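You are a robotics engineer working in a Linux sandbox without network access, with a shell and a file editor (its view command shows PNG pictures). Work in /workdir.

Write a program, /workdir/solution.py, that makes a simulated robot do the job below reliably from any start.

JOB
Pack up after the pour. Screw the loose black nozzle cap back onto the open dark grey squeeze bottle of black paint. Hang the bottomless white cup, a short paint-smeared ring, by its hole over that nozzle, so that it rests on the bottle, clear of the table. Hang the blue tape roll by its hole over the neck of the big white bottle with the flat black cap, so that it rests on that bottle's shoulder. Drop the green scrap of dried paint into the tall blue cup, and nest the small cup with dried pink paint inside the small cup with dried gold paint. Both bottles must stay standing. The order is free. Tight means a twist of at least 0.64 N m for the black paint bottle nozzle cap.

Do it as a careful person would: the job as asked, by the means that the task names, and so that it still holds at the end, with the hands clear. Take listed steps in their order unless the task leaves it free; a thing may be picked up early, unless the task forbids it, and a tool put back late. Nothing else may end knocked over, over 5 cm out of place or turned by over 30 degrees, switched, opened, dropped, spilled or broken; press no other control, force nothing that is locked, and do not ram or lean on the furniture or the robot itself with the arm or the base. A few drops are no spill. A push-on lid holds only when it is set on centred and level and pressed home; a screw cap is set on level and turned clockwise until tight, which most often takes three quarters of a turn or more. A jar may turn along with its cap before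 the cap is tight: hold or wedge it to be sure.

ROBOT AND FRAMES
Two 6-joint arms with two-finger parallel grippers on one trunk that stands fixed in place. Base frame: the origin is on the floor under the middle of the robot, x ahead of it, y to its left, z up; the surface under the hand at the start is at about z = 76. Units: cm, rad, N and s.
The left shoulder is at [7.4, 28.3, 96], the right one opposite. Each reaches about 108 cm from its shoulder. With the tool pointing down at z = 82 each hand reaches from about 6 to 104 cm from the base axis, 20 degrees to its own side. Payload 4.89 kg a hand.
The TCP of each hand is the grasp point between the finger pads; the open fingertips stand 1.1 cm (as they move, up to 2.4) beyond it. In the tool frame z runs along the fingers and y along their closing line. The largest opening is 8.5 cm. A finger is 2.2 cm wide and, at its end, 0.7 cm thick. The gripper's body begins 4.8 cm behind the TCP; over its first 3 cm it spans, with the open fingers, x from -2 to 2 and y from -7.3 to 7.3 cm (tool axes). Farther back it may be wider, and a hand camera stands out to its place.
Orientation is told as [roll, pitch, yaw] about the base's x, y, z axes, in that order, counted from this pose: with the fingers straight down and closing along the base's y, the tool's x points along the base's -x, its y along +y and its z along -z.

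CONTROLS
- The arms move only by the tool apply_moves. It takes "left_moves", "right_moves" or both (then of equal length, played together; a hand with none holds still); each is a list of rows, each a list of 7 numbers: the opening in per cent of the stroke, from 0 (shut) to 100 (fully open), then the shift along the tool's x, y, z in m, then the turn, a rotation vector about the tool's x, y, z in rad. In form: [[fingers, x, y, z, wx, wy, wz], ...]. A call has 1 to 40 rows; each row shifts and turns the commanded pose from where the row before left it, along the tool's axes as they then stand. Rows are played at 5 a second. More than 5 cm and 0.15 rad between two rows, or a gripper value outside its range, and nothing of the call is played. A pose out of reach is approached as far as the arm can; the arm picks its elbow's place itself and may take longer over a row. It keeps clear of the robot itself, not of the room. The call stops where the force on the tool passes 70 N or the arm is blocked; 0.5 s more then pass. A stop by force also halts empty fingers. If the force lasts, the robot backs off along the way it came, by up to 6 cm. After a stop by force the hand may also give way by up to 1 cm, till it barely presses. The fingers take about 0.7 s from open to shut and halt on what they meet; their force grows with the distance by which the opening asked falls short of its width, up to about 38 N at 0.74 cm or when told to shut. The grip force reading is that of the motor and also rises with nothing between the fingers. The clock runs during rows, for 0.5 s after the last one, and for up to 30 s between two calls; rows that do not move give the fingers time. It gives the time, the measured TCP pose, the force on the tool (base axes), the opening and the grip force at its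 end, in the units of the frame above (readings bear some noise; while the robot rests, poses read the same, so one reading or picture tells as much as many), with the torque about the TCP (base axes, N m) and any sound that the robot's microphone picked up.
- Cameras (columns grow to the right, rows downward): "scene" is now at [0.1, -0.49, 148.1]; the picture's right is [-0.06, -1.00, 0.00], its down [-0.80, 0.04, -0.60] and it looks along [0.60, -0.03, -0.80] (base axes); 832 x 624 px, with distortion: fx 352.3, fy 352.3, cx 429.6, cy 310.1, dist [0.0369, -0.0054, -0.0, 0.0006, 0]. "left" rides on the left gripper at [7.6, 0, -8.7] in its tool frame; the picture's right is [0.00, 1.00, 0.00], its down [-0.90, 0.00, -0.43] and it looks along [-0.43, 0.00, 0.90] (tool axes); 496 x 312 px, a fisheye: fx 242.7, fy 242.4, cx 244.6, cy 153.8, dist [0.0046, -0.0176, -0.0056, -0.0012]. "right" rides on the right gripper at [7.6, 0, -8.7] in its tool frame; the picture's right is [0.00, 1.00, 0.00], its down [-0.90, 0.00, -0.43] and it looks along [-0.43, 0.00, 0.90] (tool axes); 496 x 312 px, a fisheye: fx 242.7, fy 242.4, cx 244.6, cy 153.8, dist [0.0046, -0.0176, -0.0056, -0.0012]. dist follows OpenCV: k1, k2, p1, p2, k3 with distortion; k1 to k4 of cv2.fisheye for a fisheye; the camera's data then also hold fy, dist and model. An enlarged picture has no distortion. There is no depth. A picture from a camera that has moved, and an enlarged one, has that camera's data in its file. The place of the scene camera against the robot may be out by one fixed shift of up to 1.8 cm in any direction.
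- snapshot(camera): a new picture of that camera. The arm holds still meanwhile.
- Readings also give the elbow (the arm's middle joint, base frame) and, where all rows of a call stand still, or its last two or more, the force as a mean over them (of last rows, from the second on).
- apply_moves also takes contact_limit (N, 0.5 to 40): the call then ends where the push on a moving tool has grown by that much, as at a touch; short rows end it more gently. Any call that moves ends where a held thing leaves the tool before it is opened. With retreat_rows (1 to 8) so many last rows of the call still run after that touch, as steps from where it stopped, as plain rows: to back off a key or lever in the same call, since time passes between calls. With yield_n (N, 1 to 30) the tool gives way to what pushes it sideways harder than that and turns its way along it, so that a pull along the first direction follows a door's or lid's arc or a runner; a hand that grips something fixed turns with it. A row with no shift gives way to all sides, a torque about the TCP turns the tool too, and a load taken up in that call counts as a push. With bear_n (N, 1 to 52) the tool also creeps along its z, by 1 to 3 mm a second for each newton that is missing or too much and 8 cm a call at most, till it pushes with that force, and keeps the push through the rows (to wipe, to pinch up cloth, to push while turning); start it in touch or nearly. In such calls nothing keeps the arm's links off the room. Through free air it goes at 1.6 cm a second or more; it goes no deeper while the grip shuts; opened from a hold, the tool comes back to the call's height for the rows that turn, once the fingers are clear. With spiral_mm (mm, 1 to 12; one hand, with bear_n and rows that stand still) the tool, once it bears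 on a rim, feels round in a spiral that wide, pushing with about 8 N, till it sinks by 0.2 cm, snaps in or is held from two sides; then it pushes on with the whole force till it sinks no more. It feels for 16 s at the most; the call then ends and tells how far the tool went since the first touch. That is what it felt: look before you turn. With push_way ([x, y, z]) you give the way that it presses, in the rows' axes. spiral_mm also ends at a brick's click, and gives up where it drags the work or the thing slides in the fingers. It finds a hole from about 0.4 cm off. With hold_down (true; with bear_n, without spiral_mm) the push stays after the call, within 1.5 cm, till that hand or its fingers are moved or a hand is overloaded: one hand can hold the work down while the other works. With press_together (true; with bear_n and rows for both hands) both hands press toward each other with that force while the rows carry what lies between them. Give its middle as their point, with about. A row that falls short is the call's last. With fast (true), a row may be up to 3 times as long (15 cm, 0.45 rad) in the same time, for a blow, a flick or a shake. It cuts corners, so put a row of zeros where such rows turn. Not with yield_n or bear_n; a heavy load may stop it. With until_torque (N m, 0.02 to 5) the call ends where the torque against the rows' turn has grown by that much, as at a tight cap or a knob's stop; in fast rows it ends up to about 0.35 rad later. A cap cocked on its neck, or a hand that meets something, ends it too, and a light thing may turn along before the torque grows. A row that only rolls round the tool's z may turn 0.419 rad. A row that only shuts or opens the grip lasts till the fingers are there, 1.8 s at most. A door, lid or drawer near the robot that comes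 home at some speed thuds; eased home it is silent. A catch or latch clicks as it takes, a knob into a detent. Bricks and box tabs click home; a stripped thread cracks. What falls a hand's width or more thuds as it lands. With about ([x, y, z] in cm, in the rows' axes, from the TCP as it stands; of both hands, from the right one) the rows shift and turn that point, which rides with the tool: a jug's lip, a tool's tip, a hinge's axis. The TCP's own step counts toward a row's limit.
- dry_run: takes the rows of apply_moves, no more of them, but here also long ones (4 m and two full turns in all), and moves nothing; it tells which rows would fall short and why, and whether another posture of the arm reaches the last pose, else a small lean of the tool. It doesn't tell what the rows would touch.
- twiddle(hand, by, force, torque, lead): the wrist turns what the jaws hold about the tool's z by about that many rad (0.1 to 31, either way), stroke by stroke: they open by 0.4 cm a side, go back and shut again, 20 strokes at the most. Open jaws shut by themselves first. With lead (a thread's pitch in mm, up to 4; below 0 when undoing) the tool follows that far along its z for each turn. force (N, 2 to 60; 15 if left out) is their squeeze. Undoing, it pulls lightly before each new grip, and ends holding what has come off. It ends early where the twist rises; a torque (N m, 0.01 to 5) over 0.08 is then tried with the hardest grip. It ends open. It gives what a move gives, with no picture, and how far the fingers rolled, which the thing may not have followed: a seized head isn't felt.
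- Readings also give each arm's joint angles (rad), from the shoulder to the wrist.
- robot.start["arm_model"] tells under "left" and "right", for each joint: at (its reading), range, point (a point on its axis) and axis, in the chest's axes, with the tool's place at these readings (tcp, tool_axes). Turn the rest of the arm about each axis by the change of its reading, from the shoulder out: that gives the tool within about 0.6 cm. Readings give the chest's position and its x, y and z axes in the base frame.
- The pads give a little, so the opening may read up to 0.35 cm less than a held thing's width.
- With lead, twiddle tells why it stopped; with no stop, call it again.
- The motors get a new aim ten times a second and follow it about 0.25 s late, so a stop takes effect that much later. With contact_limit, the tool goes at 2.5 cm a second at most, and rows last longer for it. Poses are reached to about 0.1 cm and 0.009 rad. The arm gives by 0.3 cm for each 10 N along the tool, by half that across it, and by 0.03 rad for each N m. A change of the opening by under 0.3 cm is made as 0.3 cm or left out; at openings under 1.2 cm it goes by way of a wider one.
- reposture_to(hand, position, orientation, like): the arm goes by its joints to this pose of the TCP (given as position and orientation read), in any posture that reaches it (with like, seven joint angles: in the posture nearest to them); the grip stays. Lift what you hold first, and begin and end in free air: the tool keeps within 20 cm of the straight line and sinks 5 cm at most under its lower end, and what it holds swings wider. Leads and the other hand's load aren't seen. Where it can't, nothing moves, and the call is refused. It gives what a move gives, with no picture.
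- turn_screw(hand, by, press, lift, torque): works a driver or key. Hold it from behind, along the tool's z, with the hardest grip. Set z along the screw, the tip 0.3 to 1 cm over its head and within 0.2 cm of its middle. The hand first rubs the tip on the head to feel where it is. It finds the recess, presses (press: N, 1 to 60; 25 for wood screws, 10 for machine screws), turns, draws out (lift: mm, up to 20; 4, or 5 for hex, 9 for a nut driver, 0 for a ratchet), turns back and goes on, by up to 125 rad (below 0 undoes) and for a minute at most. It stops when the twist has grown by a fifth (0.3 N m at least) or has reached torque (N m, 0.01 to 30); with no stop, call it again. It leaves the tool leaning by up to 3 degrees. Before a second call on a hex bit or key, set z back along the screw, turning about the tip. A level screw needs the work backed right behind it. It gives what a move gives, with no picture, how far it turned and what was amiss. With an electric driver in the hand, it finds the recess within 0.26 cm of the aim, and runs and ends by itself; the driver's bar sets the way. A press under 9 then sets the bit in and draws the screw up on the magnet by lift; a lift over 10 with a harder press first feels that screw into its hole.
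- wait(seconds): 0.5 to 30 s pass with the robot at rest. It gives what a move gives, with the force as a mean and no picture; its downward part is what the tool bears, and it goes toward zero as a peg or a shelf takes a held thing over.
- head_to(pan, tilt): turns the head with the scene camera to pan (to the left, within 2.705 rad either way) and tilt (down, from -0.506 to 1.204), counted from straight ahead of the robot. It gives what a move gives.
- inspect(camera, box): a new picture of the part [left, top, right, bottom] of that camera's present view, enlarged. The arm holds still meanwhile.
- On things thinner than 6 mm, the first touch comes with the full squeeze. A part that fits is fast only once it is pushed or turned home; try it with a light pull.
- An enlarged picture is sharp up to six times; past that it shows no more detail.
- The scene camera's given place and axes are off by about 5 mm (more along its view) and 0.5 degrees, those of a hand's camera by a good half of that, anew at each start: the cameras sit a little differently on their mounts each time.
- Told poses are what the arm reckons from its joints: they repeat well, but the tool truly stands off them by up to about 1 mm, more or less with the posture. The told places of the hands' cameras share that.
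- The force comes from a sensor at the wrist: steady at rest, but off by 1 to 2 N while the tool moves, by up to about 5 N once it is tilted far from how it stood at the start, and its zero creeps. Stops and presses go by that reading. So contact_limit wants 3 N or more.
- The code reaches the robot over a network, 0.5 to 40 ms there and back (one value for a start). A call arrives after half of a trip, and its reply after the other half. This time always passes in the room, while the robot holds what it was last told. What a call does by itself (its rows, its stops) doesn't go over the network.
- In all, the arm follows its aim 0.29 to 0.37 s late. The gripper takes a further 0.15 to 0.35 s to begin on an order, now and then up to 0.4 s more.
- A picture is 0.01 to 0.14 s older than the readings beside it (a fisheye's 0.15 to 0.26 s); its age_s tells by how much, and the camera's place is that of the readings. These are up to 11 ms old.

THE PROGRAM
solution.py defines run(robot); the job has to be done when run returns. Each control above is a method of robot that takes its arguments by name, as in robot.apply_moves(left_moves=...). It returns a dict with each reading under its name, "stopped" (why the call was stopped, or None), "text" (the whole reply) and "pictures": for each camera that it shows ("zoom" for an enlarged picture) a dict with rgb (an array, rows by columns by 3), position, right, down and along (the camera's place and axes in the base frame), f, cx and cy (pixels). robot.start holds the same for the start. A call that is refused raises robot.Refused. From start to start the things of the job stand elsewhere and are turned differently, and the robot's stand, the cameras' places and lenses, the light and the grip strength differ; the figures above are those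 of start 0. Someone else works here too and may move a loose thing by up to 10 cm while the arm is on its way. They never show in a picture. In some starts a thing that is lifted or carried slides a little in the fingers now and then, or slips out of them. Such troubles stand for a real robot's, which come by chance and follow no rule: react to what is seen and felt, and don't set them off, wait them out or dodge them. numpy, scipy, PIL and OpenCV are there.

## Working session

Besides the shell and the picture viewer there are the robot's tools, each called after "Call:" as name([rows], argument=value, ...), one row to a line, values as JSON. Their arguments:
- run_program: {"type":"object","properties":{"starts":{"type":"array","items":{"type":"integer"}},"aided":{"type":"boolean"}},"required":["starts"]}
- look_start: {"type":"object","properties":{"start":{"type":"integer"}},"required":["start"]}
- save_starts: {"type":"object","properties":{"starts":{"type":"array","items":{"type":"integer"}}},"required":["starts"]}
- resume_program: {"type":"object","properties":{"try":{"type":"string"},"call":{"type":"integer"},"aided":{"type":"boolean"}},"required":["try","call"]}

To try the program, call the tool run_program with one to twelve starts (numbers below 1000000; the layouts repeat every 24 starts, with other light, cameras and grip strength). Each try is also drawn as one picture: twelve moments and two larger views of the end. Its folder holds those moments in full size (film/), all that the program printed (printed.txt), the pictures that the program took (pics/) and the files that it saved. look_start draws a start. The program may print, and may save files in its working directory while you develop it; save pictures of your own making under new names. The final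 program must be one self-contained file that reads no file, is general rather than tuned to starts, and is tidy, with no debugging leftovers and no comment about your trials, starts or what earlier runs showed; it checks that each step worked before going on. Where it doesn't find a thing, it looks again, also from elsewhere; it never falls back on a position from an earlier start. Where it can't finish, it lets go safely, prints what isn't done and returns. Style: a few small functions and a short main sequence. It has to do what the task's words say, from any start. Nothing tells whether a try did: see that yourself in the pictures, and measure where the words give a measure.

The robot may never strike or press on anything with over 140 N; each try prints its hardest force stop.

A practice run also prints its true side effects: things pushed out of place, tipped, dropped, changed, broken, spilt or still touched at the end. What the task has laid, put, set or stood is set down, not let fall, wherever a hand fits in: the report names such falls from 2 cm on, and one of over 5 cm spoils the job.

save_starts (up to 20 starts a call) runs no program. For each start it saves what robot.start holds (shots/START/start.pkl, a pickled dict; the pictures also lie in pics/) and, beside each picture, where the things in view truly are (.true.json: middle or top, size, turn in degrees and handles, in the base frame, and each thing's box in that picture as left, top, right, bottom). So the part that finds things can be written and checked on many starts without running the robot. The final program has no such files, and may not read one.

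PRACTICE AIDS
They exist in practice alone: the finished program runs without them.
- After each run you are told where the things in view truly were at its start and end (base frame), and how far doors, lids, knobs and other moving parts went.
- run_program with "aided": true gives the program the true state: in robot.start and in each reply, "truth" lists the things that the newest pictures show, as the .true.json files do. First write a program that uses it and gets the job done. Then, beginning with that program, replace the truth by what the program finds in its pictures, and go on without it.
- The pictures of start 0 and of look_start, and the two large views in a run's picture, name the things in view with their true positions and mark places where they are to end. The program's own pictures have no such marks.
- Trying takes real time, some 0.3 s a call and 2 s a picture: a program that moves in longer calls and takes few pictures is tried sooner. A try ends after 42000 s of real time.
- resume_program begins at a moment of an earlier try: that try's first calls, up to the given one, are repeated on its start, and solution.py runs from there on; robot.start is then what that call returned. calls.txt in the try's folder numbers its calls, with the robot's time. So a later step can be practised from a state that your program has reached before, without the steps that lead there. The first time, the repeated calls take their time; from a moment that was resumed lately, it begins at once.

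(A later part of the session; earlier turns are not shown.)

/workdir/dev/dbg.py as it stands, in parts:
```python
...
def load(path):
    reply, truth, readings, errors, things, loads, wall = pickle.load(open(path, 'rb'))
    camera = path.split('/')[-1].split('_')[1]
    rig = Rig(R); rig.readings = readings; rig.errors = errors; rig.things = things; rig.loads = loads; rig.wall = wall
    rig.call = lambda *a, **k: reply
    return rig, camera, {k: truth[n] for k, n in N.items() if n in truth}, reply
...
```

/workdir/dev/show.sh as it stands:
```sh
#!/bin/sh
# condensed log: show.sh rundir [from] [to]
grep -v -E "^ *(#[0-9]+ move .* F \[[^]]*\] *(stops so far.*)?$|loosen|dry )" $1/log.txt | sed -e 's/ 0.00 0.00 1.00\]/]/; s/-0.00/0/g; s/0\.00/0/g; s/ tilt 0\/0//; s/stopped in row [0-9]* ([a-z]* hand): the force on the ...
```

```bash
cd /workdir && sh dev/show.sh runs/020_start22 1 2000 | sed -n '/^    deliver/,/^bring (scrap/p' | cut -c1-150 | head -50; echo; sh dev/show.sh runs/020_start15 1 2000 | sed -n '/^bring (cap/,/free_hands/p' | cut -c1-150; sh dev/show.sh runs/020_start15 1 2000 | sed -n '/^bring (ring/,$p' | grep -E "fingers|left the tool|held|choose|hunt|confirm|TOUCH|track cap|!!" | cut -c1-160 | head -60
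```

```text
    deliver (left) #39 t=72
      choose (left,[44.91 0.10 98.09 0 0 -0.52]) room [7.90] wall 58.05
      #41 move left [36.73 17.29 106.09 0.01 0 -0.17] w 0.82 2.0 F [-0.2, -0.3, 0.3] stopped in row 10 (left hand): the held thing left the tool; hear
      !! deliver Trouble('stopped in row 10 (left hand): the held thing left the tool; the commanded pose is now the measured one')
    !! screw_on Trouble('stopped in row 10 (left hand): the held thing left the tool; the commanded pose is now the measured one')
  free_hands () #41 t=75
    #43 fingers left [36.73 17.28 106.09 0 0 -0.17] w 1.99 0.0 F [-0.1, 0.3, 0.1] 
    #46 fingers right [44.09 0.09 88.53 -0.01 -1.14 0] w 8.5 0.1 F [-1.9, -0.1, -0.7] 
  arrived (cap) #48 t=96
    track cap 0.45 (0.08,[43.91 0.07 98.00]) ERR [-10.29 -25.03 20.40] tilt 0/127
    track cap 2 (0.11,[42.36 -0.93 98.70 -0.29 -0.57 0.77]) ERR [-11.84 -26.03 21.10] tilt 40/127
    -> False
  survey ((cap)) #50 t=96
    hunt cap (0.29,[55.77 27.38 78.51 0.70 0.71 -0.02]) ERR [1.57 2.28 0.91] tilt 91/127
    track cap 1.5 (0.23,[54.42 24.92 78.51 0.99 -0.13 -0.02]) ERR [0.22 -0.18 0.91] tilt 91/127
    confirm cap (0.23,[54.42 24.92 78.51 0.99 -0.13 -0.02]) ERR [0.22 -0.18 0.91] tilt 91/127
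    hunt cap (0.32,[54.43 26.05 78.20]) ERR [0.23 0.95 0.60] tilt 0/127
    track cap 1.5 (0.42,[54.16 25.16 77.52 -0.40 -0.69 -0.60]) ERR [-0.04 0.06 -0.08] tilt 127/127
    confirm cap (0.42,[54.16 25.16 77.52 -0.40 -0.69 -0.60]) ERR [-0.04 0.06 -0.08] tilt 127/127
  pick (cap) #53 t=96
    approach (cap,(left,right),(-60,-45,-37,-30,-22,-15,0,15)) #53 t=96
      !! approach Cramped('no hand has room or reach')
    !! pick Cramped('no hand has room or reach')
  nudge (cap) #53 t=96
    choose (left,[54.95 31.27 77.27 0 -0.70 -0.52]) room [-0.15] wall 57.92
    #55 fingers left [39.98 51.95 114.04 0 0 0.01] w 0.0 23.8 F [0.1, -0.3, 0.4] 
    #57 move left [54.05 31.72 78.55 -0.01 -0.70 -0.52] w 0.0 24.1 F [-0.5, -2.4, 0.4] TOUCH
  arrived (cap) #58 t=111
    track cap 0.45 (0.08,[44.06 0.09 98.00]) ERR [-10.14 -25.01 20.40] tilt 0/127
    track cap 2 (0.13,[42.52 0.18 98.70 -0.34 0.04 0.94]) ERR [-11.68 -24.92 21.10] tilt 20/127
    -> False
  survey ((cap)) #61 t=114
    hunt cap (0.29,[54.41 25.13 78.54 1.00 -0.08 -0.02]) ERR [0.21 0.03 0.94] tilt 91/127
    track cap 1.5 (0.40,[54.11 25.16 77.53 -0.40 -0.69 -0.60]) ERR [-0.09 0.06 -0.07] tilt 127/127
    confirm cap (0.40,[54.11 25.16 77.53 -0.40 -0.69 -0.60]) ERR [-0.09 0.06 -0.07] tilt 127/127
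  pick (cap) #63 t=114
    approach (cap,(left,right),(-60,-45,-37,-30,-22,-15,0,15)) #63 t=114
      !! approach Cramped('no hand has room or reach')
    !! pick Cramped('no hand has room or reach')
  nudge (cap) #63 t=114
    choose (left,[54.89 31.27 77.27 0 -0.70 -0.52]) room [-0.15] wall 57.92
    #65 fingers left [40.02 51.92 114.22 0.01 0 0] w 0.0 23.6 F [0.2, -0.1, 0.4] 
    #67 move left [53.93 31.90 78.56 0 -0.69 -0.52] w 0.0 23.7 F [-0.2, -3.0, 1.6] TOUCH
  arrived (cap) #68 t=128
    track cap 0.45 (0.08,[44.03 0.07 98.00]) ERR [-10.17 -25.03 20.40] tilt 0/127
    track cap 2 (0.12,[42.39 0.95 98.70 -0.25 0.59 0.77]) ERR [-11.81 -24.15 21.10] tilt 40/127
    -> False
  survey ((cap)) #71 t=131
    hunt cap (0.28,[55.62 27.04 77.53 0.59 0.54 -0.60]) ERR [1.42 1.94 -0.07] tilt 127/127
    track cap 1.5 (0.23,[54.15 25.06 78.57 0.98 -0.18 -0.02]) ERR [-0.05 -0.04 0.97] tilt 91/127

bring (cap) #19 t=39
  survey ((cap)) #19 t=39
    hunt cap (0.58,[48.90 23.02 78.20]) ERR [-0.10 0.02 -0.10]
  screw_on () #20 t=39
    approach (black,(right),(-65,-55)) #20 t=39
      choose (right,[49.27 -5.00 88.54 0 -1.13 0]) room [2.61] wall 62.67
      track black 1 (0.52,[50.21 -5.08 86.40]) ERR [0.21 -0.08 0]
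      track black 1 (0.48,[49.94 -5.03 86.40]) ERR [-0.06 -0.03 0]
      track black 1 (0.26,[50.19 -5.07 86.40]) ERR [0.19 -0.07 0]
      track black 11 (0.28,[52.12 -4.33 86.40]) ERR [2.12 0.67 0]
      !! approach Trouble('lost sight of the black')
    !! screw_on Trouble('lost sight of the black')
  free_hands () #28 t=58
    hunt ring (0.46,[95.58 -4.60 86.78]) ERR [0.58 0.40 -0.02]
      choose (right,[95.61 -4.59 87.55 0 -0.38 0.52]) room [4.23] wall 62.67
    #165 fingers right [95.16 -4.86 87.61 0 -0.38 0.53] w 5.68 7.1 F [-1.1, -1.0, -0.3] 
    choose (right,[49.65 -4.83 96.82 0 -0.37 0.79]) room [5.87] wall 62.67
      held [0.27 -0.07 0.89 -0.36 0.02 -0.93] ERR [0.25 0.14 -0.17] tilt 1/0
    track cap 1 (0.45,[49.97 -5.00 98.00]) ERR [-0.03 -0.10 0.10]
    #171 move right [49.91 -4.97 99.92 0 -0.38 0.79] w 5.72 7.2 F [-1.3, -0.4, -0.8] stopped in row 11 (right hand): the force on the tool change TOUCH
    choose (right,[49.86 -5.01 96.93 0 -0.37 0.79]) room [5.68] wall 62.67
      held [0.18 0.10 0.87 -0.22 0.05 -0.97] ERR [0.34 0.36 -0.19] tilt 9/8
    track cap 1 (0.46,[50.01 -4.95 98.00]) ERR [0.01 -0.05 0.10]
    #177 move right [50.09 -5.02 99.76 -0.01 -0.22 0.79] w 5.72 8.3 F [-0.8, -0.4, -0.6] stopped in row 11 (right hand): the force on the tool change TOUCH
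    choose (right,[50.07 -5.04 96.89 0 -0.22 0.79]) room [6.41] wall 62.67
      held [0.26 0.04 0.62 -0.17 -0.03 -0.98] ERR [0.29 0.30 -0.27] tilt 3/1
    track cap 1 (0.42,[49.85 -4.98 98.00]) ERR [-0.15 -0.08 0.10]
    track cap 11 (0.41,[49.94 -4.95 98.00]) ERR [-0.06 -0.05 0.10]
    #183 move right [49.99 -4.92 99.44 0 -0.17 0.79] w 6.37 23.4 F [-0.7, -0.6, -0.4] stopped in row 11 (right hand): the force on the tool change TOUCH
    choose (right,[50 -4.95 96.65 0 -0.17 0.52]) room [6.28] wall 62.67
      held [0.82 -0.05 0.23 0.07 0.02 -1.00] ERR [0.24 0.06 -0.15] tilt 14/13
    track cap 1 (0.40,[49.47 -5.05 98.00]) ERR [-0.53 -0.15 0.10]
    track cap 11 (0.41,[50.02 -5.00 98.00]) ERR [0.02 -0.10 0.10]
    #189 move right [50.23 -4.58 99.04 0 0.07 0.52] w 6.55 32.0 F [0.1, 0.2, -0.2] stopped in row 10 (right hand): the force on the tool change TOUCH
    choose (right,[50.26 -4.78 96.17 0 0.07 0.26]) room [5.92] wall 62.67
      held [0.88 -0.04 0.32 0.14 0 -0.99] ERR [0.19 0.04 -0.26] tilt 4/3
    track cap 1 (0.30,[48.84 -5.21 98.00]) ERR [-1.16 -0.31 0.10]
    track cap 11 (0.30,[48.84 -5.21 98.00]) ERR [-1.16 -0.31 0.10]
    #195 move right [49.69 -4.95 99.00 -0.01 0.14 0.26] w 6.55 31.8 F [0.1, 0.6, 0.1] stopped in row 11 (right hand): the force on the tool change TOUCH
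    !! deliver Trouble('the ring would not go down')
      choose (right,[40.16 -13.73 78.07 0 0.14 -1.05]) room [2.00] wall 62.67
      #201 move right [40.21 -13.72 78.19 0 0.14 -1.05] w 6.55 31.9 F [-0.2, -0.2, 0.4] stopped in row 13 (right hand): the force on the tool change TOUCH
        #202 fingers right [40.22 -13.72 78.19 0 0.15 -1.05] w 8.51 0.2 F [-0.2, -0.2, 0.1] 
    #204 fingers right [40.19 -13.74 86.20 0 0.15 -1.05] w 8.51 0.0 F [0.3, 0.4, -0.6] 
    hunt ring (0.40,[39.97 -13.15 77.88]) ERR [0.37 -0.15 -0.03]
    confirm ring (0.52,[39.62 -13.05 77.72 0.04 -0.03 1.00]) ERR [0.02 -0.05 -0.18] tilt 3/0
      choose (right,[39.65 -13.07 78.57 0 0 0.52]) room [3.65] wall 62.67
    #219 fingers right [39.92 -12.84 78.34 0 0.01 0.53] w 5.72 6.4 F [-0.3, -0.9, 3.5] 
    choose (right,[48.93 -5.24 96.90 0 0.04 0.52]) room [6.73] wall 62.67
      held [0.07 -0.01 0.76 0.04 -0.01 -1.00] ERR [0.23 0.15 -0.32] tilt 1/2
    track cap 1 (0.33,[49.99 -4.84 98.00]) ERR [-0.01 0.06 0.10]
    track cap 11 (0.36,[50.10 -4.85 98.00]) ERR [0.10 0.05 0.10]
    #225 move right [50.15 -4.74 99.43 0 0.04 0.52] w 5.68 6.5 F [0.0, 0.4, -0.4] stopped in row 11 (right hand): the force on the tool change TOUCH
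    choose (right,[50.17 -4.78 96.76 0 0.04 0.52]) room [6.33] wall 62.67
      held [0.45 0.08 0.67 0.23 0.03 -0.97] ERR [0.13 0.05 -0.26] tilt 11/10
    track cap 1 (0.42,[49.99 -4.96 98.00]) ERR [-0.01 -0.06 0.10]
    track cap 11 (0.42,[50.02 -4.94 98.00]) ERR [0.02 -0.04 0.10]
    #231 move right [50.58 -4.71 99.49 0 0.23 0.52] w 5.68 6.2 F [0.3, 0.8, 0.1] stopped in row 10 (right hand): the force on the tool change TOUCH
    choose (right,[50.59 -5.03 96.54 0 0.24 0]) room [4.87] wall 62.67
      held [0.39 -0.06 0.70 0.25 -0.01 -0.97] ERR [0.19 -0.04 -0.48] tilt 1/2
    track cap 1 (0.31,[49.40 -4.63 98.00]) ERR [-0.70 0.27 0.10]
    track cap 11 (0.31,[49.43 -4.64 98.00]) ERR [-0.67 0.26 0.10]
    #237 move right [49.95 -4.56 99.15 0 0.25 0] w 5.72 6.5 F [0.3, 0.7, 0.0] stopped in row 11 (right hand): the force on the tool change TOUCH
    choose (right,[49.95 -4.58 96.59 0 0.25 0]) room [5.42] wall 62.67
      held [0.82 -0.03 0.64 0.42 -0.01 -0.91] ERR [0.09 -0.17 -0.40] tilt 10/10
    track cap 1 (0.24,[49.23 -4.48 98.00]) ERR [-0.87 0.42 0.10]
    track cap 11 (0.19,[49.68 -4.28 98.00]) ERR [-0.42 0.62 0.10]
    !! deliver Trouble('lost sight of the cap')
      choose (right,[39.14 -12.10 78.14 0 0.43 2.09]) room [1.83] wall 62.67
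      #246 move right [39.14 -12.11 78.23 0 0.43 2.10] w 5.72 6.5 F [-0.7, 0.2, 0.3] stopped in row 13 (right hand): the force on the tool change TOUCH
        #247 fingers right [39.14 -12.11 78.23 0 0.43 2.10] w 8.51 0.1 F [-0.5, 0.2, 0.0] 
    #249 fingers right [39.13 -12.10 86.19 0 0.43 2.10] w 8.51 0.1 F [-0.9, 0.0, -0.4] 
    hunt ring (0.39,[39.91 -13.36 77.88]) ERR [0.41 -0.16 -0.03]
```

```bash
cd /workdir && python3 - <<'EOF'
import pickle, numpy as np, cv2, glob
fs=sorted(glob.glob('runs/020_start25/c*_scene_overview.pkl'))
a=pickle.load(open(fs[0],'rb'))[0]['pictures']['scene']['rgb']
fs=sorted(glob.glob('runs/020_start22/c*_scene_overview.pkl'))
b=pickle.load(open(fs[3],'rb'))[0]['pictures']['scene']['rgb']
cv2.imwrite('/tmp/m.png',np.hstack([a[60:480,150:680],b[60:480,150:680]])[...,::-1])
EOF
```

```text
(no output)
```

View /tmp/m.png

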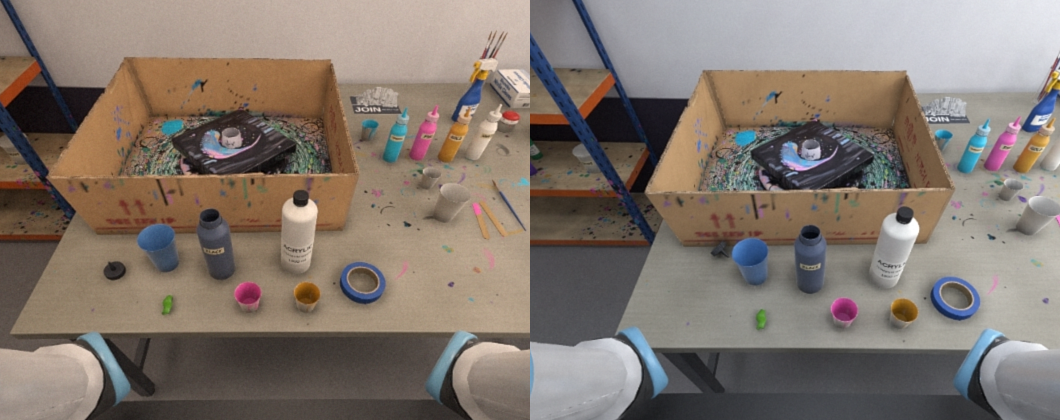

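```bash
cd /workdir && wc dev/sol.py && sed -n 1,420p dev/sol.py
```

```text
  972  6382 48795 dev/sol.py
"""Packs up after the pour: caps the black bottle, bins the scrap, nests the cups, hangs the tape and the ring.

Lengths are in cm. A thing's pose is its middle and its axis; a hand's pose is its place and roll, pitch, yaw.
"""
from collections import namedtuple
from contextlib import contextmanager
from functools import lru_cache
from itertools import chain

import cv2
import numpy as np
from scipy.optimize import least_squares
from scipy.spatial.transform import Rotation

TABLE = 76.0
CANVAS, BOX_TOP = TABLE + 8.9, TABLE + 22.2
UP = np.array([0.0, 0.0, 1.0])
LIFT = np.array([0.0, 0.0, 1.0, 0.0, 0.0, 0.0])
DOWN = np.diag([-1.0, 1.0, -1.0])
SIDE = {'left': 1, 'right': -1}
SEEN, LIKELY, SURE = 0.27, 0.35, 0.42
CUPS = ('blue', 'gold', 'pink')
PITCHES = (-60, -45, -37, -30, -22, -15, 0, 15, 30, 45)
RNG = np.random.default_rng(0)

# Outline of each thing about its axis: radius, height, and the colour of the face that follows.
SHAPES = {
    'black': [(0, 0, 'slate'), (3.58, 0, 'slate'), (3.63, 16.6, 'slate'), (2.42, 18.9, 'slate'), (2.15, 19.1, 'slate'),
              (2.1, 20.8, 'black'), (2.05, 15, 'black'), (0, 15, '')],
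    'white': [(0, 0, 'white'), (4.02, 0, 'white'), (4.02, 20.4, 'white'), (3.5, 21.45, 'white'), (1.65, 23.1, 'dark'),
              (1.68, 25, 'dark'), (0, 25, '')],
    'blue': [(0, 0, 'sky'), (3.05, 0, 'sky'), (4.4, 11, 'sky'), (3, 0.3, 'sky'), (0, 0.3, '')],
    'tape': [(3.78, 0, 'core'), (4.12, 0, 'blue'), (5.57, 0, 'blue'), (5.57, 2.45, 'blue'), (4.12, 2.45, 'core'),
             (3.78, 2.45, 'core'), (3.78, 0, '')],
    'pink': [(0, 0, 'grey'), (2.2, 0, 'grey'), (3, 5.8, 'grey'), (3.08, 5.95, 'pink'), (2.05, 0.2, 'pink'), (0, 0.2, '')],
    'gold': [(0, 0, 'grey'), (2.1, 0, 'grey'), (2.97, 5.95, 'gold'), (2.05, 0.2, 'gold'), (0, 0.2, '')],
    'cap': [(0, 1.2, 'dark'), (2.35, 1.2, 'black'), (2.35, 0, 'dark'), (2.58, 0, 'black'), (2.52, 1.4, 'dark'),
            (0.65, 1.42, 'black'), (0.23, 4.4, 'black'), (0, 4.4, '')],
    'ring': [(3.35, 0, 'lilac'), (3.25, 0.1, 'lilac'), (2.72, 3.75, 'lilac'), (3.2, 0.1, 'lilac'), (3.35, 0, '')],
    'scrap': [(0, 0, 'green'), (0.65, 0, 'green'), (0.65, 5, 'green'), (0, 5, '')],
}
# Tilts, in degrees, at which a thing comes to rest after a fall.
FALLEN = {'cap': (91, 127), 'ring': (99, 180), 'pink': (81, 180), 'tape': (90,)}
# Middle and spread of each colour in log(red/green), log(blue/green) and log brightness.
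COLOURS = {
    'slate': ((-0.05, 0.16, -0.65), (0.09, 0.09, 0.35)), 'dark': ((0, 0.06, -0.9), (0.09, 0.1, 0.4)),
    'black': ((0, 0.06, -1.1), (0.1, 0.14, 0.5)), 'white': ((0.02, 0, -0.1), (0.08, 0.08, 0.4)),
    'lilac': ((0.02, 0.09, -0.05), (0.08, 0.08, 0.45)), 'core': ((0.1, -0.16, -0.4), (0.1, 0.12, 0.5)),
    'blue': ((-0.3, 0.46, -0.45), (0.12, 0.13, 0.6)), 'sky': ((-0.39, 0.39, -0.45), (0.14, 0.13, 0.5)),
    'grey': ((0.1, -0.05, -0.3), (0.25, 0.25, 0.5)), 'pink': ((0.85, 0.55, -0.7), (0.3, 0.22, 0.7)),
    'gold': ((0.34, -0.85, -0.8), (0.12, 0.35, 0.6)), 'green': ((-0.33, -0.55, -0.5), (0.11, 0.18, 0.6)),
    'cardboard': ((0.22, -0.3, -0.3), (0.06, 0.08, 0.5)),
}
# Openings round, on and asked of a thing; where the pads hold it: along its axis, short of the tips, to the
# side; and by how many rad the fingers may slant against it.
Grip = namedtuple('Grip', 'wide width tight along depth aside slant')
GRIPS = {
    'cap': Grip(7.2, 5.1, 0, -1.3, 0.7, 0, 2.0), 'scrap': Grip(6.6, 4.2, 3.9, 0, 0.6, 0, 0.3),
    'pink': Grip(8.5, 6.1, 5.6, 2.7, 0.6, 0, 2.4), 'tape': Grip(4.5, 1.95, 0, 0.6, 0.65, 4.7, 0.8),
    'ring': Grip(8.5, 6.35, 5.5, 0.85, 1.8, 0, 2.7), 'black': Grip(8.5, 7.1, 6.4, 1.8, 0.8, 0, 1),
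}
# What a thing goes on or into, the height of its middle there, the play in that height, the opening
# that lets it go, and how far the hand moves on to see past it.
Goal = namedtuple('Goal', 'base height play release ahead')
GOALS = {
    'cap': Goal('black', 22, 0.45, 6.5, 3), 'scrap': Goal('blue', 10.5, 2, 5.4, 4),
    'pink': Goal('gold', 5, 0.8, 7.5, 3), 'tape': Goal('white', 21.9, 1.9, 2.6, 0),
    'ring': Goal('cap', 20, 1.2, 8.5, 3),
}


class Trouble(Exception):
    """A step did not go as it should."""


class Cramped(Trouble):
    """No hand has the room or the reach for a step."""


@contextmanager
def noting(subject):
    """Report trouble and carry on."""
    try:
        yield
    except Trouble as trouble:
        print(f'Trouble with {subject}: {trouble}.')


# ---------------------------------------------------------------- shapes

def unit(v):
    return v / (np.linalg.norm(v, axis=-1, keepdims=True) + 1e-9)


def outline(kind):
    """Radii and heights of a thing's outline, counted from its middle."""
    r, z = np.array([point[:2] for point in SHAPES[kind]], float).T
    return r, z - z.max() / 2


def surface(kind, pose):
    """Points on a thing, by turn about its axis and by corner of its outline."""
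    r, z = outline(kind)
    side, turn = unit(np.cross(pose[3:], [0.6, 0.8, 0.3])), np.linspace(0, 2 * np.pi, 17)[:, None, None]
    return pose[:3] + z[:, None] * pose[3:] + r[:, None] * (np.cos(turn) * side + np.sin(turn) * np.cross(pose[3:], side))


def bounds(kind, pose):
    """The heights of a thing's foot and top, and its radius on the floor plan."""
    points = surface(kind, pose)
    return points[..., 2].min(), points[..., 2].max(), np.linalg.norm(points[..., :2] - pose[:2], axis=-1).max()


def leaning(tilts):
    """Axes with these tilts, in degrees, toward all sides."""
    return np.array([(np.sin(t) * np.cos(a), np.sin(t) * np.sin(a), np.cos(t)) for t in np.radians(tilts)
                     for a in np.linspace(0, 2 * np.pi, max(1, round(18 * np.sin(t))), endpoint=False)])


def rests(kind, level, fallen=True):
    """Poses in which a thing can rest at the origin of a surface at this level."""
    axes = [(1, 0, 0)] if kind == 'scrap' else leaning((0,) + FALLEN.get(kind, ()) * fallen)
    return np.array([(0, 0, level - bounds(kind, np.r_[0, 0, 0, a])[0], *a) for a in axes])


def cast(kind, eye, targets):
    """Where the rays from eye to targets first meet a thing: the share of the way, and the face."""
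    r, z = outline(kind)
    z = z + 1e-4 * np.arange(len(z))
    slope, ray = np.diff(r) / np.diff(z), (targets - eye)[:, :, None]
    base, rise = r[:-1] + slope * (eye[2] - z[:-1]), slope * ray[:, 2]
    a, b = ray[:, 0] ** 2 + ray[:, 1] ** 2 - rise ** 2, eye[0] * ray[:, 0] - base * rise
    with np.errstate(invalid='ignore', divide='ignore'):
        t = (-b - np.sign(np.diff(z)) * np.sqrt(b * b - a * (eye[0] ** 2 - base ** 2))) / a
        share = (eye[2] + t * ray[:, 2] - z[:-1]) / np.diff(z)
        t = np.where((share >= 0) & (share <= 1) & (t > 0), t, np.inf)
    return t.min(1), t.argmin(1)


def visible_edges(kind, eye):
    """Points, with their tangents, on the rims, colour borders and flanks of a thing that the eye sees."""
    r, z = outline(kind)
    dr, dz, gap, edges = np.diff(r), np.diff(z), np.hypot(r.max(), z.max()) / 10, []
    colours = [point[2] for point in SHAPES[kind][:-1]]
    for i in range(len(dr)):
        turn = np.linspace(0, 2 * np.pi, int(2 * np.pi * r[i] / min(gap, 0.4)), endpoint=False)
        facing = [dz[j] * (eye[0] * np.cos(turn) - r[i]) > dr[j] * (eye[2] - z[i]) for j in (i - 1, i)]
        for a in turn[(facing[0] != facing[1]) | (colours[i - 1] != colours[i])]:
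            edges.append((r[i] * np.cos(a), r[i] * np.sin(a), z[i], -np.sin(a), np.cos(a), 0))
        cos = (r[i] + dr[i] / dz[i] * (eye[2] - z[i])) / eye[0] if dz[i] > 0 else 1
        for sin in (np.sqrt(1 - cos ** 2), -np.sqrt(1 - cos ** 2)) if abs(cos) < 1 else ():
            start, way = np.array([r[i] * cos, r[i] * sin, z[i]]), np.array([dr[i] * cos, dr[i] * sin, dz[i]])
            count = round(np.linalg.norm(np.cross(way, unit(eye))) / gap)
            edges += [(*(start + way * (k + 0.5) / count), *unit(way)) for k in range(count)]
    edges = np.array(edges)
    return edges[cast(kind, eye, edges[:, :3])[0] > 1 - 0.03 / np.linalg.norm(eye)]


@lru_cache(maxsize=None)
def template(kind, elevation, distance):
    """What an eye in a thing's xz plane sees: points on edges, along them and on faces, and the faces' colours."""
    r, z = outline(kind)
    sin, cos = np.sin(elevation), np.cos(elevation)
    eye = max(distance, 1.2 * np.hypot(r.max(), z.max())) * np.array([cos, 0, sin])
    edges, across = visible_edges(kind, eye), np.linspace(-1, 1, 23)
    grid = np.stack(np.meshgrid(across * r.max(), across * (abs(r.max() * sin) + z.max() * cos)), -1).reshape(-1, 2)
    grid = grid @ [[0, 1, 0], [-sin, 0, cos]]
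    share, face = cast(kind, eye, grid)
    hit = np.flatnonzero(np.isfinite(share))
    hit = hit[::len(hit) // 64 + 1]
    points = np.vstack([edges[:, :3], edges[:, :3] + 0.1 * edges[:, 3:], eye + share[hit, None] * (grid[hit] - eye)])
    colours = np.float32([COLOURS[point[2]] for point in SHAPES[kind][:-1]])
    return points.astype(np.float32), len(edges), colours[face[hit]]


# ---------------------------------------------------------------- seeing

class View:
    """One picture with its camera."""

    def __init__(self, camera, picture, error):
        self.camera, self.picture, self.maps = camera, picture, {}
        self.correct(error)
        self.log = np.log(picture['rgb'].astype(np.float32) + 15)
        red, green, blue = cv2.split(self.log)
        light = (red + green + blue) / 3
        self.colour = cv2.merge([red - green, blue - green, light - float(np.percentile(light, 78))])
        rows, columns = np.indices(light.shape)
        rim = picture['f'] if picture.get('model') == 'fisheye' else np.inf
        self.free = np.float32(np.hypot(columns - picture['cx'], rows - picture['cy']) < rim)

    def correct(self, error):
        """Take a shift and a turn of the camera, both in its own axes, into account."""
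        axes = np.array([self.picture[name] for name in ('right', 'down', 'along')], float).T
        self.place = np.float32(self.picture['position'] + axes @ error[:3])
        self.axes = np.float32(axes @ Rotation.from_rotvec(error[3:]).as_matrix())

    def project(self, points):
        lens = self.picture
        x, y, z = np.moveaxis((np.float32(points) - self.place) @ self.axes, -1, 0)
        k, off = [float(value) for value in lens.get('dist', (0, 0))], np.hypot(x, y) + 1e-6
        if lens.get('model') == 'fisheye':
            angle = np.arctan2(off, z)
            a = np.minimum(angle, 1.3) ** 2
            scale = angle * (1 + a * (k[0] + a * (k[1] + a * (k[2] + a * k[3])))) / off
        else:
            angle = off / np.maximum(z, 1e-3)
            a = np.minimum(angle, 1.7) ** 2
            scale = angle * (1 + a * (k[0] + a * k[1])) / off
        across, down = lens['f'] * scale * x, lens.get('fy', lens['f']) * scale * y
        return np.float32(across + lens['cx']), np.float32(down + lens['cy'])

    def hide(self, corners):
        """Leave out the part of the picture that a convex body covers."""
        pixels = np.clip(np.stack(self.project(corners.reshape(-1, 3)), -1), -5000, 5000)
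        cv2.fillConvexPoly(self.free, cv2.convexHull(np.int32(pixels.round())), 0)

    def hide_thing(self, kind, pose):
        points = surface(kind, pose)
        for i in range(len(points) - 1):
            self.hide(points[i:i + 2])

    def hide_things(self, things):
        for kind, pose in things.items():
            self.hide_thing(kind, pose)

    def edges(self, blur):
        """Each pixel's edge strength against its surround, as a vector at twice the edge's angle."""
        if blur not in self.maps:
            smooth = cv2.GaussianBlur(self.log, None, blur)
            gx, gy = cv2.Sobel(smooth, -1, 1, 0), cv2.Sobel(smooth, -1, 0, 1)
            xx, xy, yy = (gx * gx).sum(2), (gx * gy).sum(2), (gy * gy).sum(2)
            size = np.sqrt(xx + yy) + 1e-6
            norm = size * (cv2.dilate(size, np.ones((4 * blur + 1,) * 2)) + 0.5 / blur)
            self.maps[blur] = cv2.merge([(yy - xx) / norm, -2 * xy / norm])
        return self.maps[blur]

    def match(self, points, count, colours, edges):
        """How well rows of template points lie on edges and on faces of the right colour."""
        u, v = self.project(points)
        free = cv2.remap(self.free, u, v, cv2.INTER_NEAREST)
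        du, dv = u[:, count:2 * count] - u[:, :count], v[:, count:2 * count] - v[:, :count]
        field = cv2.remap(edges, u[:, :count], v[:, :count], cv2.INTER_LINEAR)
        edge = (field[..., 0] * (du * du - dv * dv) + field[..., 1] * 2 * du * dv) / (du * du + dv * dv + 1e-9)
        edge = (edge * free[:, :count]).sum(1) / (0.75 * free[:, :count] + 0.25).sum(1)
        miss = cv2.remap(self.colour, u, v, cv2.INTER_NEAREST)[:, 2 * count:] - colours[:, 0]
        miss, free = np.minimum(((miss / colours[:, 1]) ** 2).sum(2), 8), free[:, 2 * count:]
        miss = ((miss * free + 0.8 * (1 - free)).sum(1) + 8) / ((0.9 * free + 0.1).sum(1) + 1)
        return edge * np.exp(-np.maximum(miss - 2.5, 0) / 2)

    def score(self, kind, poses, slack, squeeze=np.eye(3)):
        """How well a thing in each of the poses, which are good to slack cm, matches the picture."""
        middle, axis = poses[:, :3], poses[:, 3:]
        way, distance = unit(self.place - middle), np.linalg.norm(self.place - middle, axis=1) + 1
        side = unit(np.cross(axis, way + 1e-6))
        frames = np.float32(np.stack([np.cross(side, axis), side, axis], 1) @ squeeze)
        keys = np.round(np.arcsin(np.clip((way * axis).sum(1), -1, 1)) * 15.2) + 1j * np.round(np.log(distance) * 5)
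        blur = 2 ** int(np.clip(np.round(np.log2(0.4 * slack * self.picture['f'] / distance.min())), 0, 3))
        scores = np.zeros(len(poses))
        for key in np.unique(keys):
            points, count, colours = template(kind, key.real / 15.4, np.exp(key.imag / 5) - 1)
            rows = np.flatnonzero(keys == key)
            scores[rows] = self.match(middle[rows, None] + points @ frames[rows], count, colours, self.edges(blur))
        return scores

    def refine(self, kind, pose, spread, squeeze=np.eye(3)):
        """Best score and pose near the given pose; the rows of spread are the shifts and turns allowed."""
        twist = np.zeros(6)
        for _ in range(30):
            slack = np.linalg.norm(spread * [1, 1, 1, 3, 3, 3])
            twists = twist + np.r_[[np.zeros(6)], RNG.standard_normal((80, len(spread))) @ spread]
            poses = np.c_[pose[:3] + twists[:, :3], Rotation.from_rotvec(twists[:, 3:]).apply(pose[3:])]
            scores = self.score(kind, poses, slack, squeeze)
            best = np.argsort(-scores)[:12]
            twist, spread = twists[best].mean(0), (twists[best] - twist) / np.sqrt(12)
            if slack < 0.04:
                break
        return scores[best[0]], poses[best[0]]

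    def unchanged(self, earlier):
        """The pixels that show, with all around them, the same bare background as an earlier view."""
        change = cv2.GaussianBlur(self.log - earlier.log, None, 1.5)
        same = np.abs(change - np.median(change, (0, 1))).max(2) < 0.15
        return cv2.erode(same * self.free * earlier.free, np.ones((13, 13)))

    def plan(self, colour, low, high, level):
        """Where a level plane shows this colour, and the places of that map's cells."""
        x, y = np.meshgrid(*[np.arange(a, b, 0.125) for a, b in zip(low, high)], indexing='ij')
        u, v = self.project(np.dstack([x, y, np.full_like(x, level)]))
        miss = (cv2.remap(self.colour, u, v, cv2.INTER_LINEAR) - COLOURS[colour][0]) / COLOURS[colour][1]
        return ((miss * miss).sum(2) < 6) & (cv2.remap(self.free, u, v, cv2.INTER_NEAREST) > 0), np.dstack([x, y])


def best_of(matches):
    return max(matches, key=lambda match: match[0], default=(0, None))


def search_scrap(view, low, high, level):
    """Score and pose of the green patch that is most like the scrap in size."""
    green, places = view.plan('green', np.subtract(low, 3), np.add(high, 3), level)
    count, labels = cv2.connectedComponents(cv2.morphologyEx(np.uint8(green), cv2.MORPH_CLOSE, np.ones((5, 5))))
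    matches = []
    for label in range(1, count):
        points = places[labels == label]
        axes = np.linalg.svd(points - points.mean(0), full_matrices=False)[2]
        if len(axes) == 2:
            spans = points @ axes.T
            miss = np.log(len(points) / 64 / 8.5) ** 2 + 4 * np.log((np.ptp(spans[:, 0]) + 0.1) / 5) ** 2
            matches.append((0.6 * np.exp(-miss / 2), np.r_[(spans.min(0) + spans.max(0)) / 2 @ axes, level, axes[0], 0]))
    return best_of(matches)


def search(view, kind, low, high, poses, possible=None):
    """Best score and pose of a thing, given its poses at the origin, between two corners of the floor plan."""
    if kind == 'scrap':
        return search_scrap(view, low, high, poses[0, 2])
    step = outline(kind)[0].max() / 3
    x, y = np.meshgrid(*[np.arange(a, b + step, step) for a, b in zip(low, high)])
    poses = (np.c_[x.ravel(), y.ravel(), np.zeros((x.size, 4))][:, None] + poses).reshape(-1, 6)
    poses = poses[possible(poses[:, :3])] if possible else poses
    if not len(poses):
        return 0, None
    scores = np.concatenate([view.score(kind, part, step) for part in np.array_split(poses, len(poses) // 4000 + 1)])
    poses = np.repeat(poses[np.argsort(-scores)[:150]], 10, 0)
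    poses[:, :2] += RNG.uniform(-step / 2, step / 2, (len(poses), 2))
    scores, matches = view.score(kind, poses, step / 3), []
    while len(matches) < 4 and scores.max() > max(0.6 * best_of(matches)[0], 0.03):
        pose = poses[scores.argmax()]
        matches.append(view.refine(kind, pose, np.diag([step / 3, step / 3, 0, 0, 0, 0.15])))
        scores[np.linalg.norm((poses - pose) * [1, 1, 1, 3, 3, 3], axis=1) < 2] = 0
    return best_of(matches)


def track(view, kind, pose, radius, others=()):
    """Score and pose of a thing near its last pose: lying as it did, or in one of the other poses."""
    poses = np.array([pose * [0, 0, 1, 1, 1, 1], *others])
    return search(view, kind, pose[:2] - radius, pose[:2] + radius, poses)


def loosen(view, kind, match):
    """The match, or a clearly better one for which the thing tilts, rises or sinks."""
    if kind in ('scrap', 'black') or not 0 < match[0] < SURE + 0.06:
        return match
    loose = best_of(view.refine(kind, match[1], np.diag([0.3, 0.3, 0.5, 0.12, 0.12, 0.12])) for _ in range(2))
    return loose if loose[0] > match[0] + 0.06 else match


def box_front(view):
    """The x of the cardboard box's near wall."""
    cardboard, places = view.plan('cardboard', (25, -25), (95, 25), TABLE)
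    cardboard = cv2.morphologyEx(np.uint8(cardboard), cv2.MORPH_CLOSE, np.ones((17, 1)))
    cardboard = cv2.morphologyEx(cardboard, cv2.MORPH_OPEN, np.ones((49, 17)))
    if cardboard.any(0).mean() < 0.3:
        raise Trouble('the cardboard box is not in sight')
    return np.percentile(places[cardboard.argmax(0), 0, 0][cardboard.any(0)], 20) - 0.7


# ---------------------------------------------------------------- moving

def axes_of(poses):
    return Rotation.from_euler('xyz', poses[..., 3:]).as_matrix() @ DOWN


def hand_turns(pitches, step, first=0):
    """Poses of a hand at the origin, with these pitches and a yaw every step degrees from the first on."""
    yaws = first + np.radians(range(0, 360, step))
    return np.array([(0, 0, 0, 0, pitch, yaw) for pitch in np.radians(pitches) for yaw in yaws])


def tips(width):
    """How far the fingertips stand beyond the TCP at this opening."""
    return np.sqrt(32.5 - (width / 2 - 0.6) ** 2) - 3.28


def hand_blocks(width):
    """Points that fill the blocks of a hand, in its own axes; the six blocks of the fingers come first."""
    y, z = width / 2, tips(width)
    finger = np.array([((-1.1, y, z - 3.75), (1.1, y + 1.4, z)), ((-1.4, y - 0.3, z - 5.5), (1.4, y + 3.3, z - 3.75)),
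                       ((-2, 0, -7.8), (2, max(y + 3.1, 6), -4.8))])
    body = [((-3.75, -3.75, -20), (3.75, 3.75, -7.8)), ((-5.5, -2.5, -11.5), (9.7, 2.5, -8))]
    return [np.stack(np.meshgrid(*[np.linspace(a, b, int(abs(b - a) / 3.5) + 2) for a, b in block.T]), -1).reshape(-1, 3)
            for block in np.vstack([finger, finger * [1, -1, 1], body])]


def arm_shape(hand, poses):
    """For poses of a hand: the arm's heading, points along its wrist and forearm, and how far its reach is overstepped."""
    along, shoulder = axes_of(poses)[..., 2], np.array([6, 42 * SIDE[hand], 96])
    wrist = poses[:, :3] - 24.2 * along
    x, y = (wrist - shoulder)[:, :2].T
    heading = np.arctan2(y, x) + SIDE[hand] * np.arcsin(np.minimum(13.3 / np.hypot(x, y), 1))
    across = np.c_[-np.sin(heading), np.cos(heading), 0 * heading]
    joint = wrist + 10 * unit(np.cross(across, along))
    end = joint + 13.3 * SIDE[hand] * across
    span, way = np.linalg.norm(end - shoulder, axis=1, keepdims=True), unit(end - shoulder)
    middle = (span + 270 / span) / 2
    elbow = shoulder + middle * way + np.sqrt(np.maximum(42.5 ** 2 - middle ** 2, 0)) * np.cross(way, across)
    strain = np.maximum(span[:, 0] - 80.5, 0) + np.maximum(29 - np.hypot(x, y), 0)
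    return heading, np.stack([wrist, joint, (joint + end) / 2, *np.linspace(end, elbow, 9)], 1), strain


def between(poses, step=4.0, turn=0.14):
    """The way through the poses in steps no longer than step cm and turn rad."""
    way = [poses[0]]
    for a, b in zip(poses, poses[1:]):
        count = int(max(np.linalg.norm((b - a)[:3]) / step, np.abs(b - a)[3:].sum() / turn)) + 1
        way += list(np.linspace(a, b, count + 1)[1:])
    return np.array(way)


def backed(poses, distance):
    """Poses of a hand, drawn back along its fingers."""
    return poses - distance * np.concatenate([axes_of(poses)[..., 2], 0 * poses[..., 3:]], -1)


def to_world(hand_pose, pose):
    axes = axes_of(hand_pose)
    return np.r_[hand_pose[:3] + axes @ pose[:3], axes @ pose[3:]]


def to_hand(hand_pose, pose):
```

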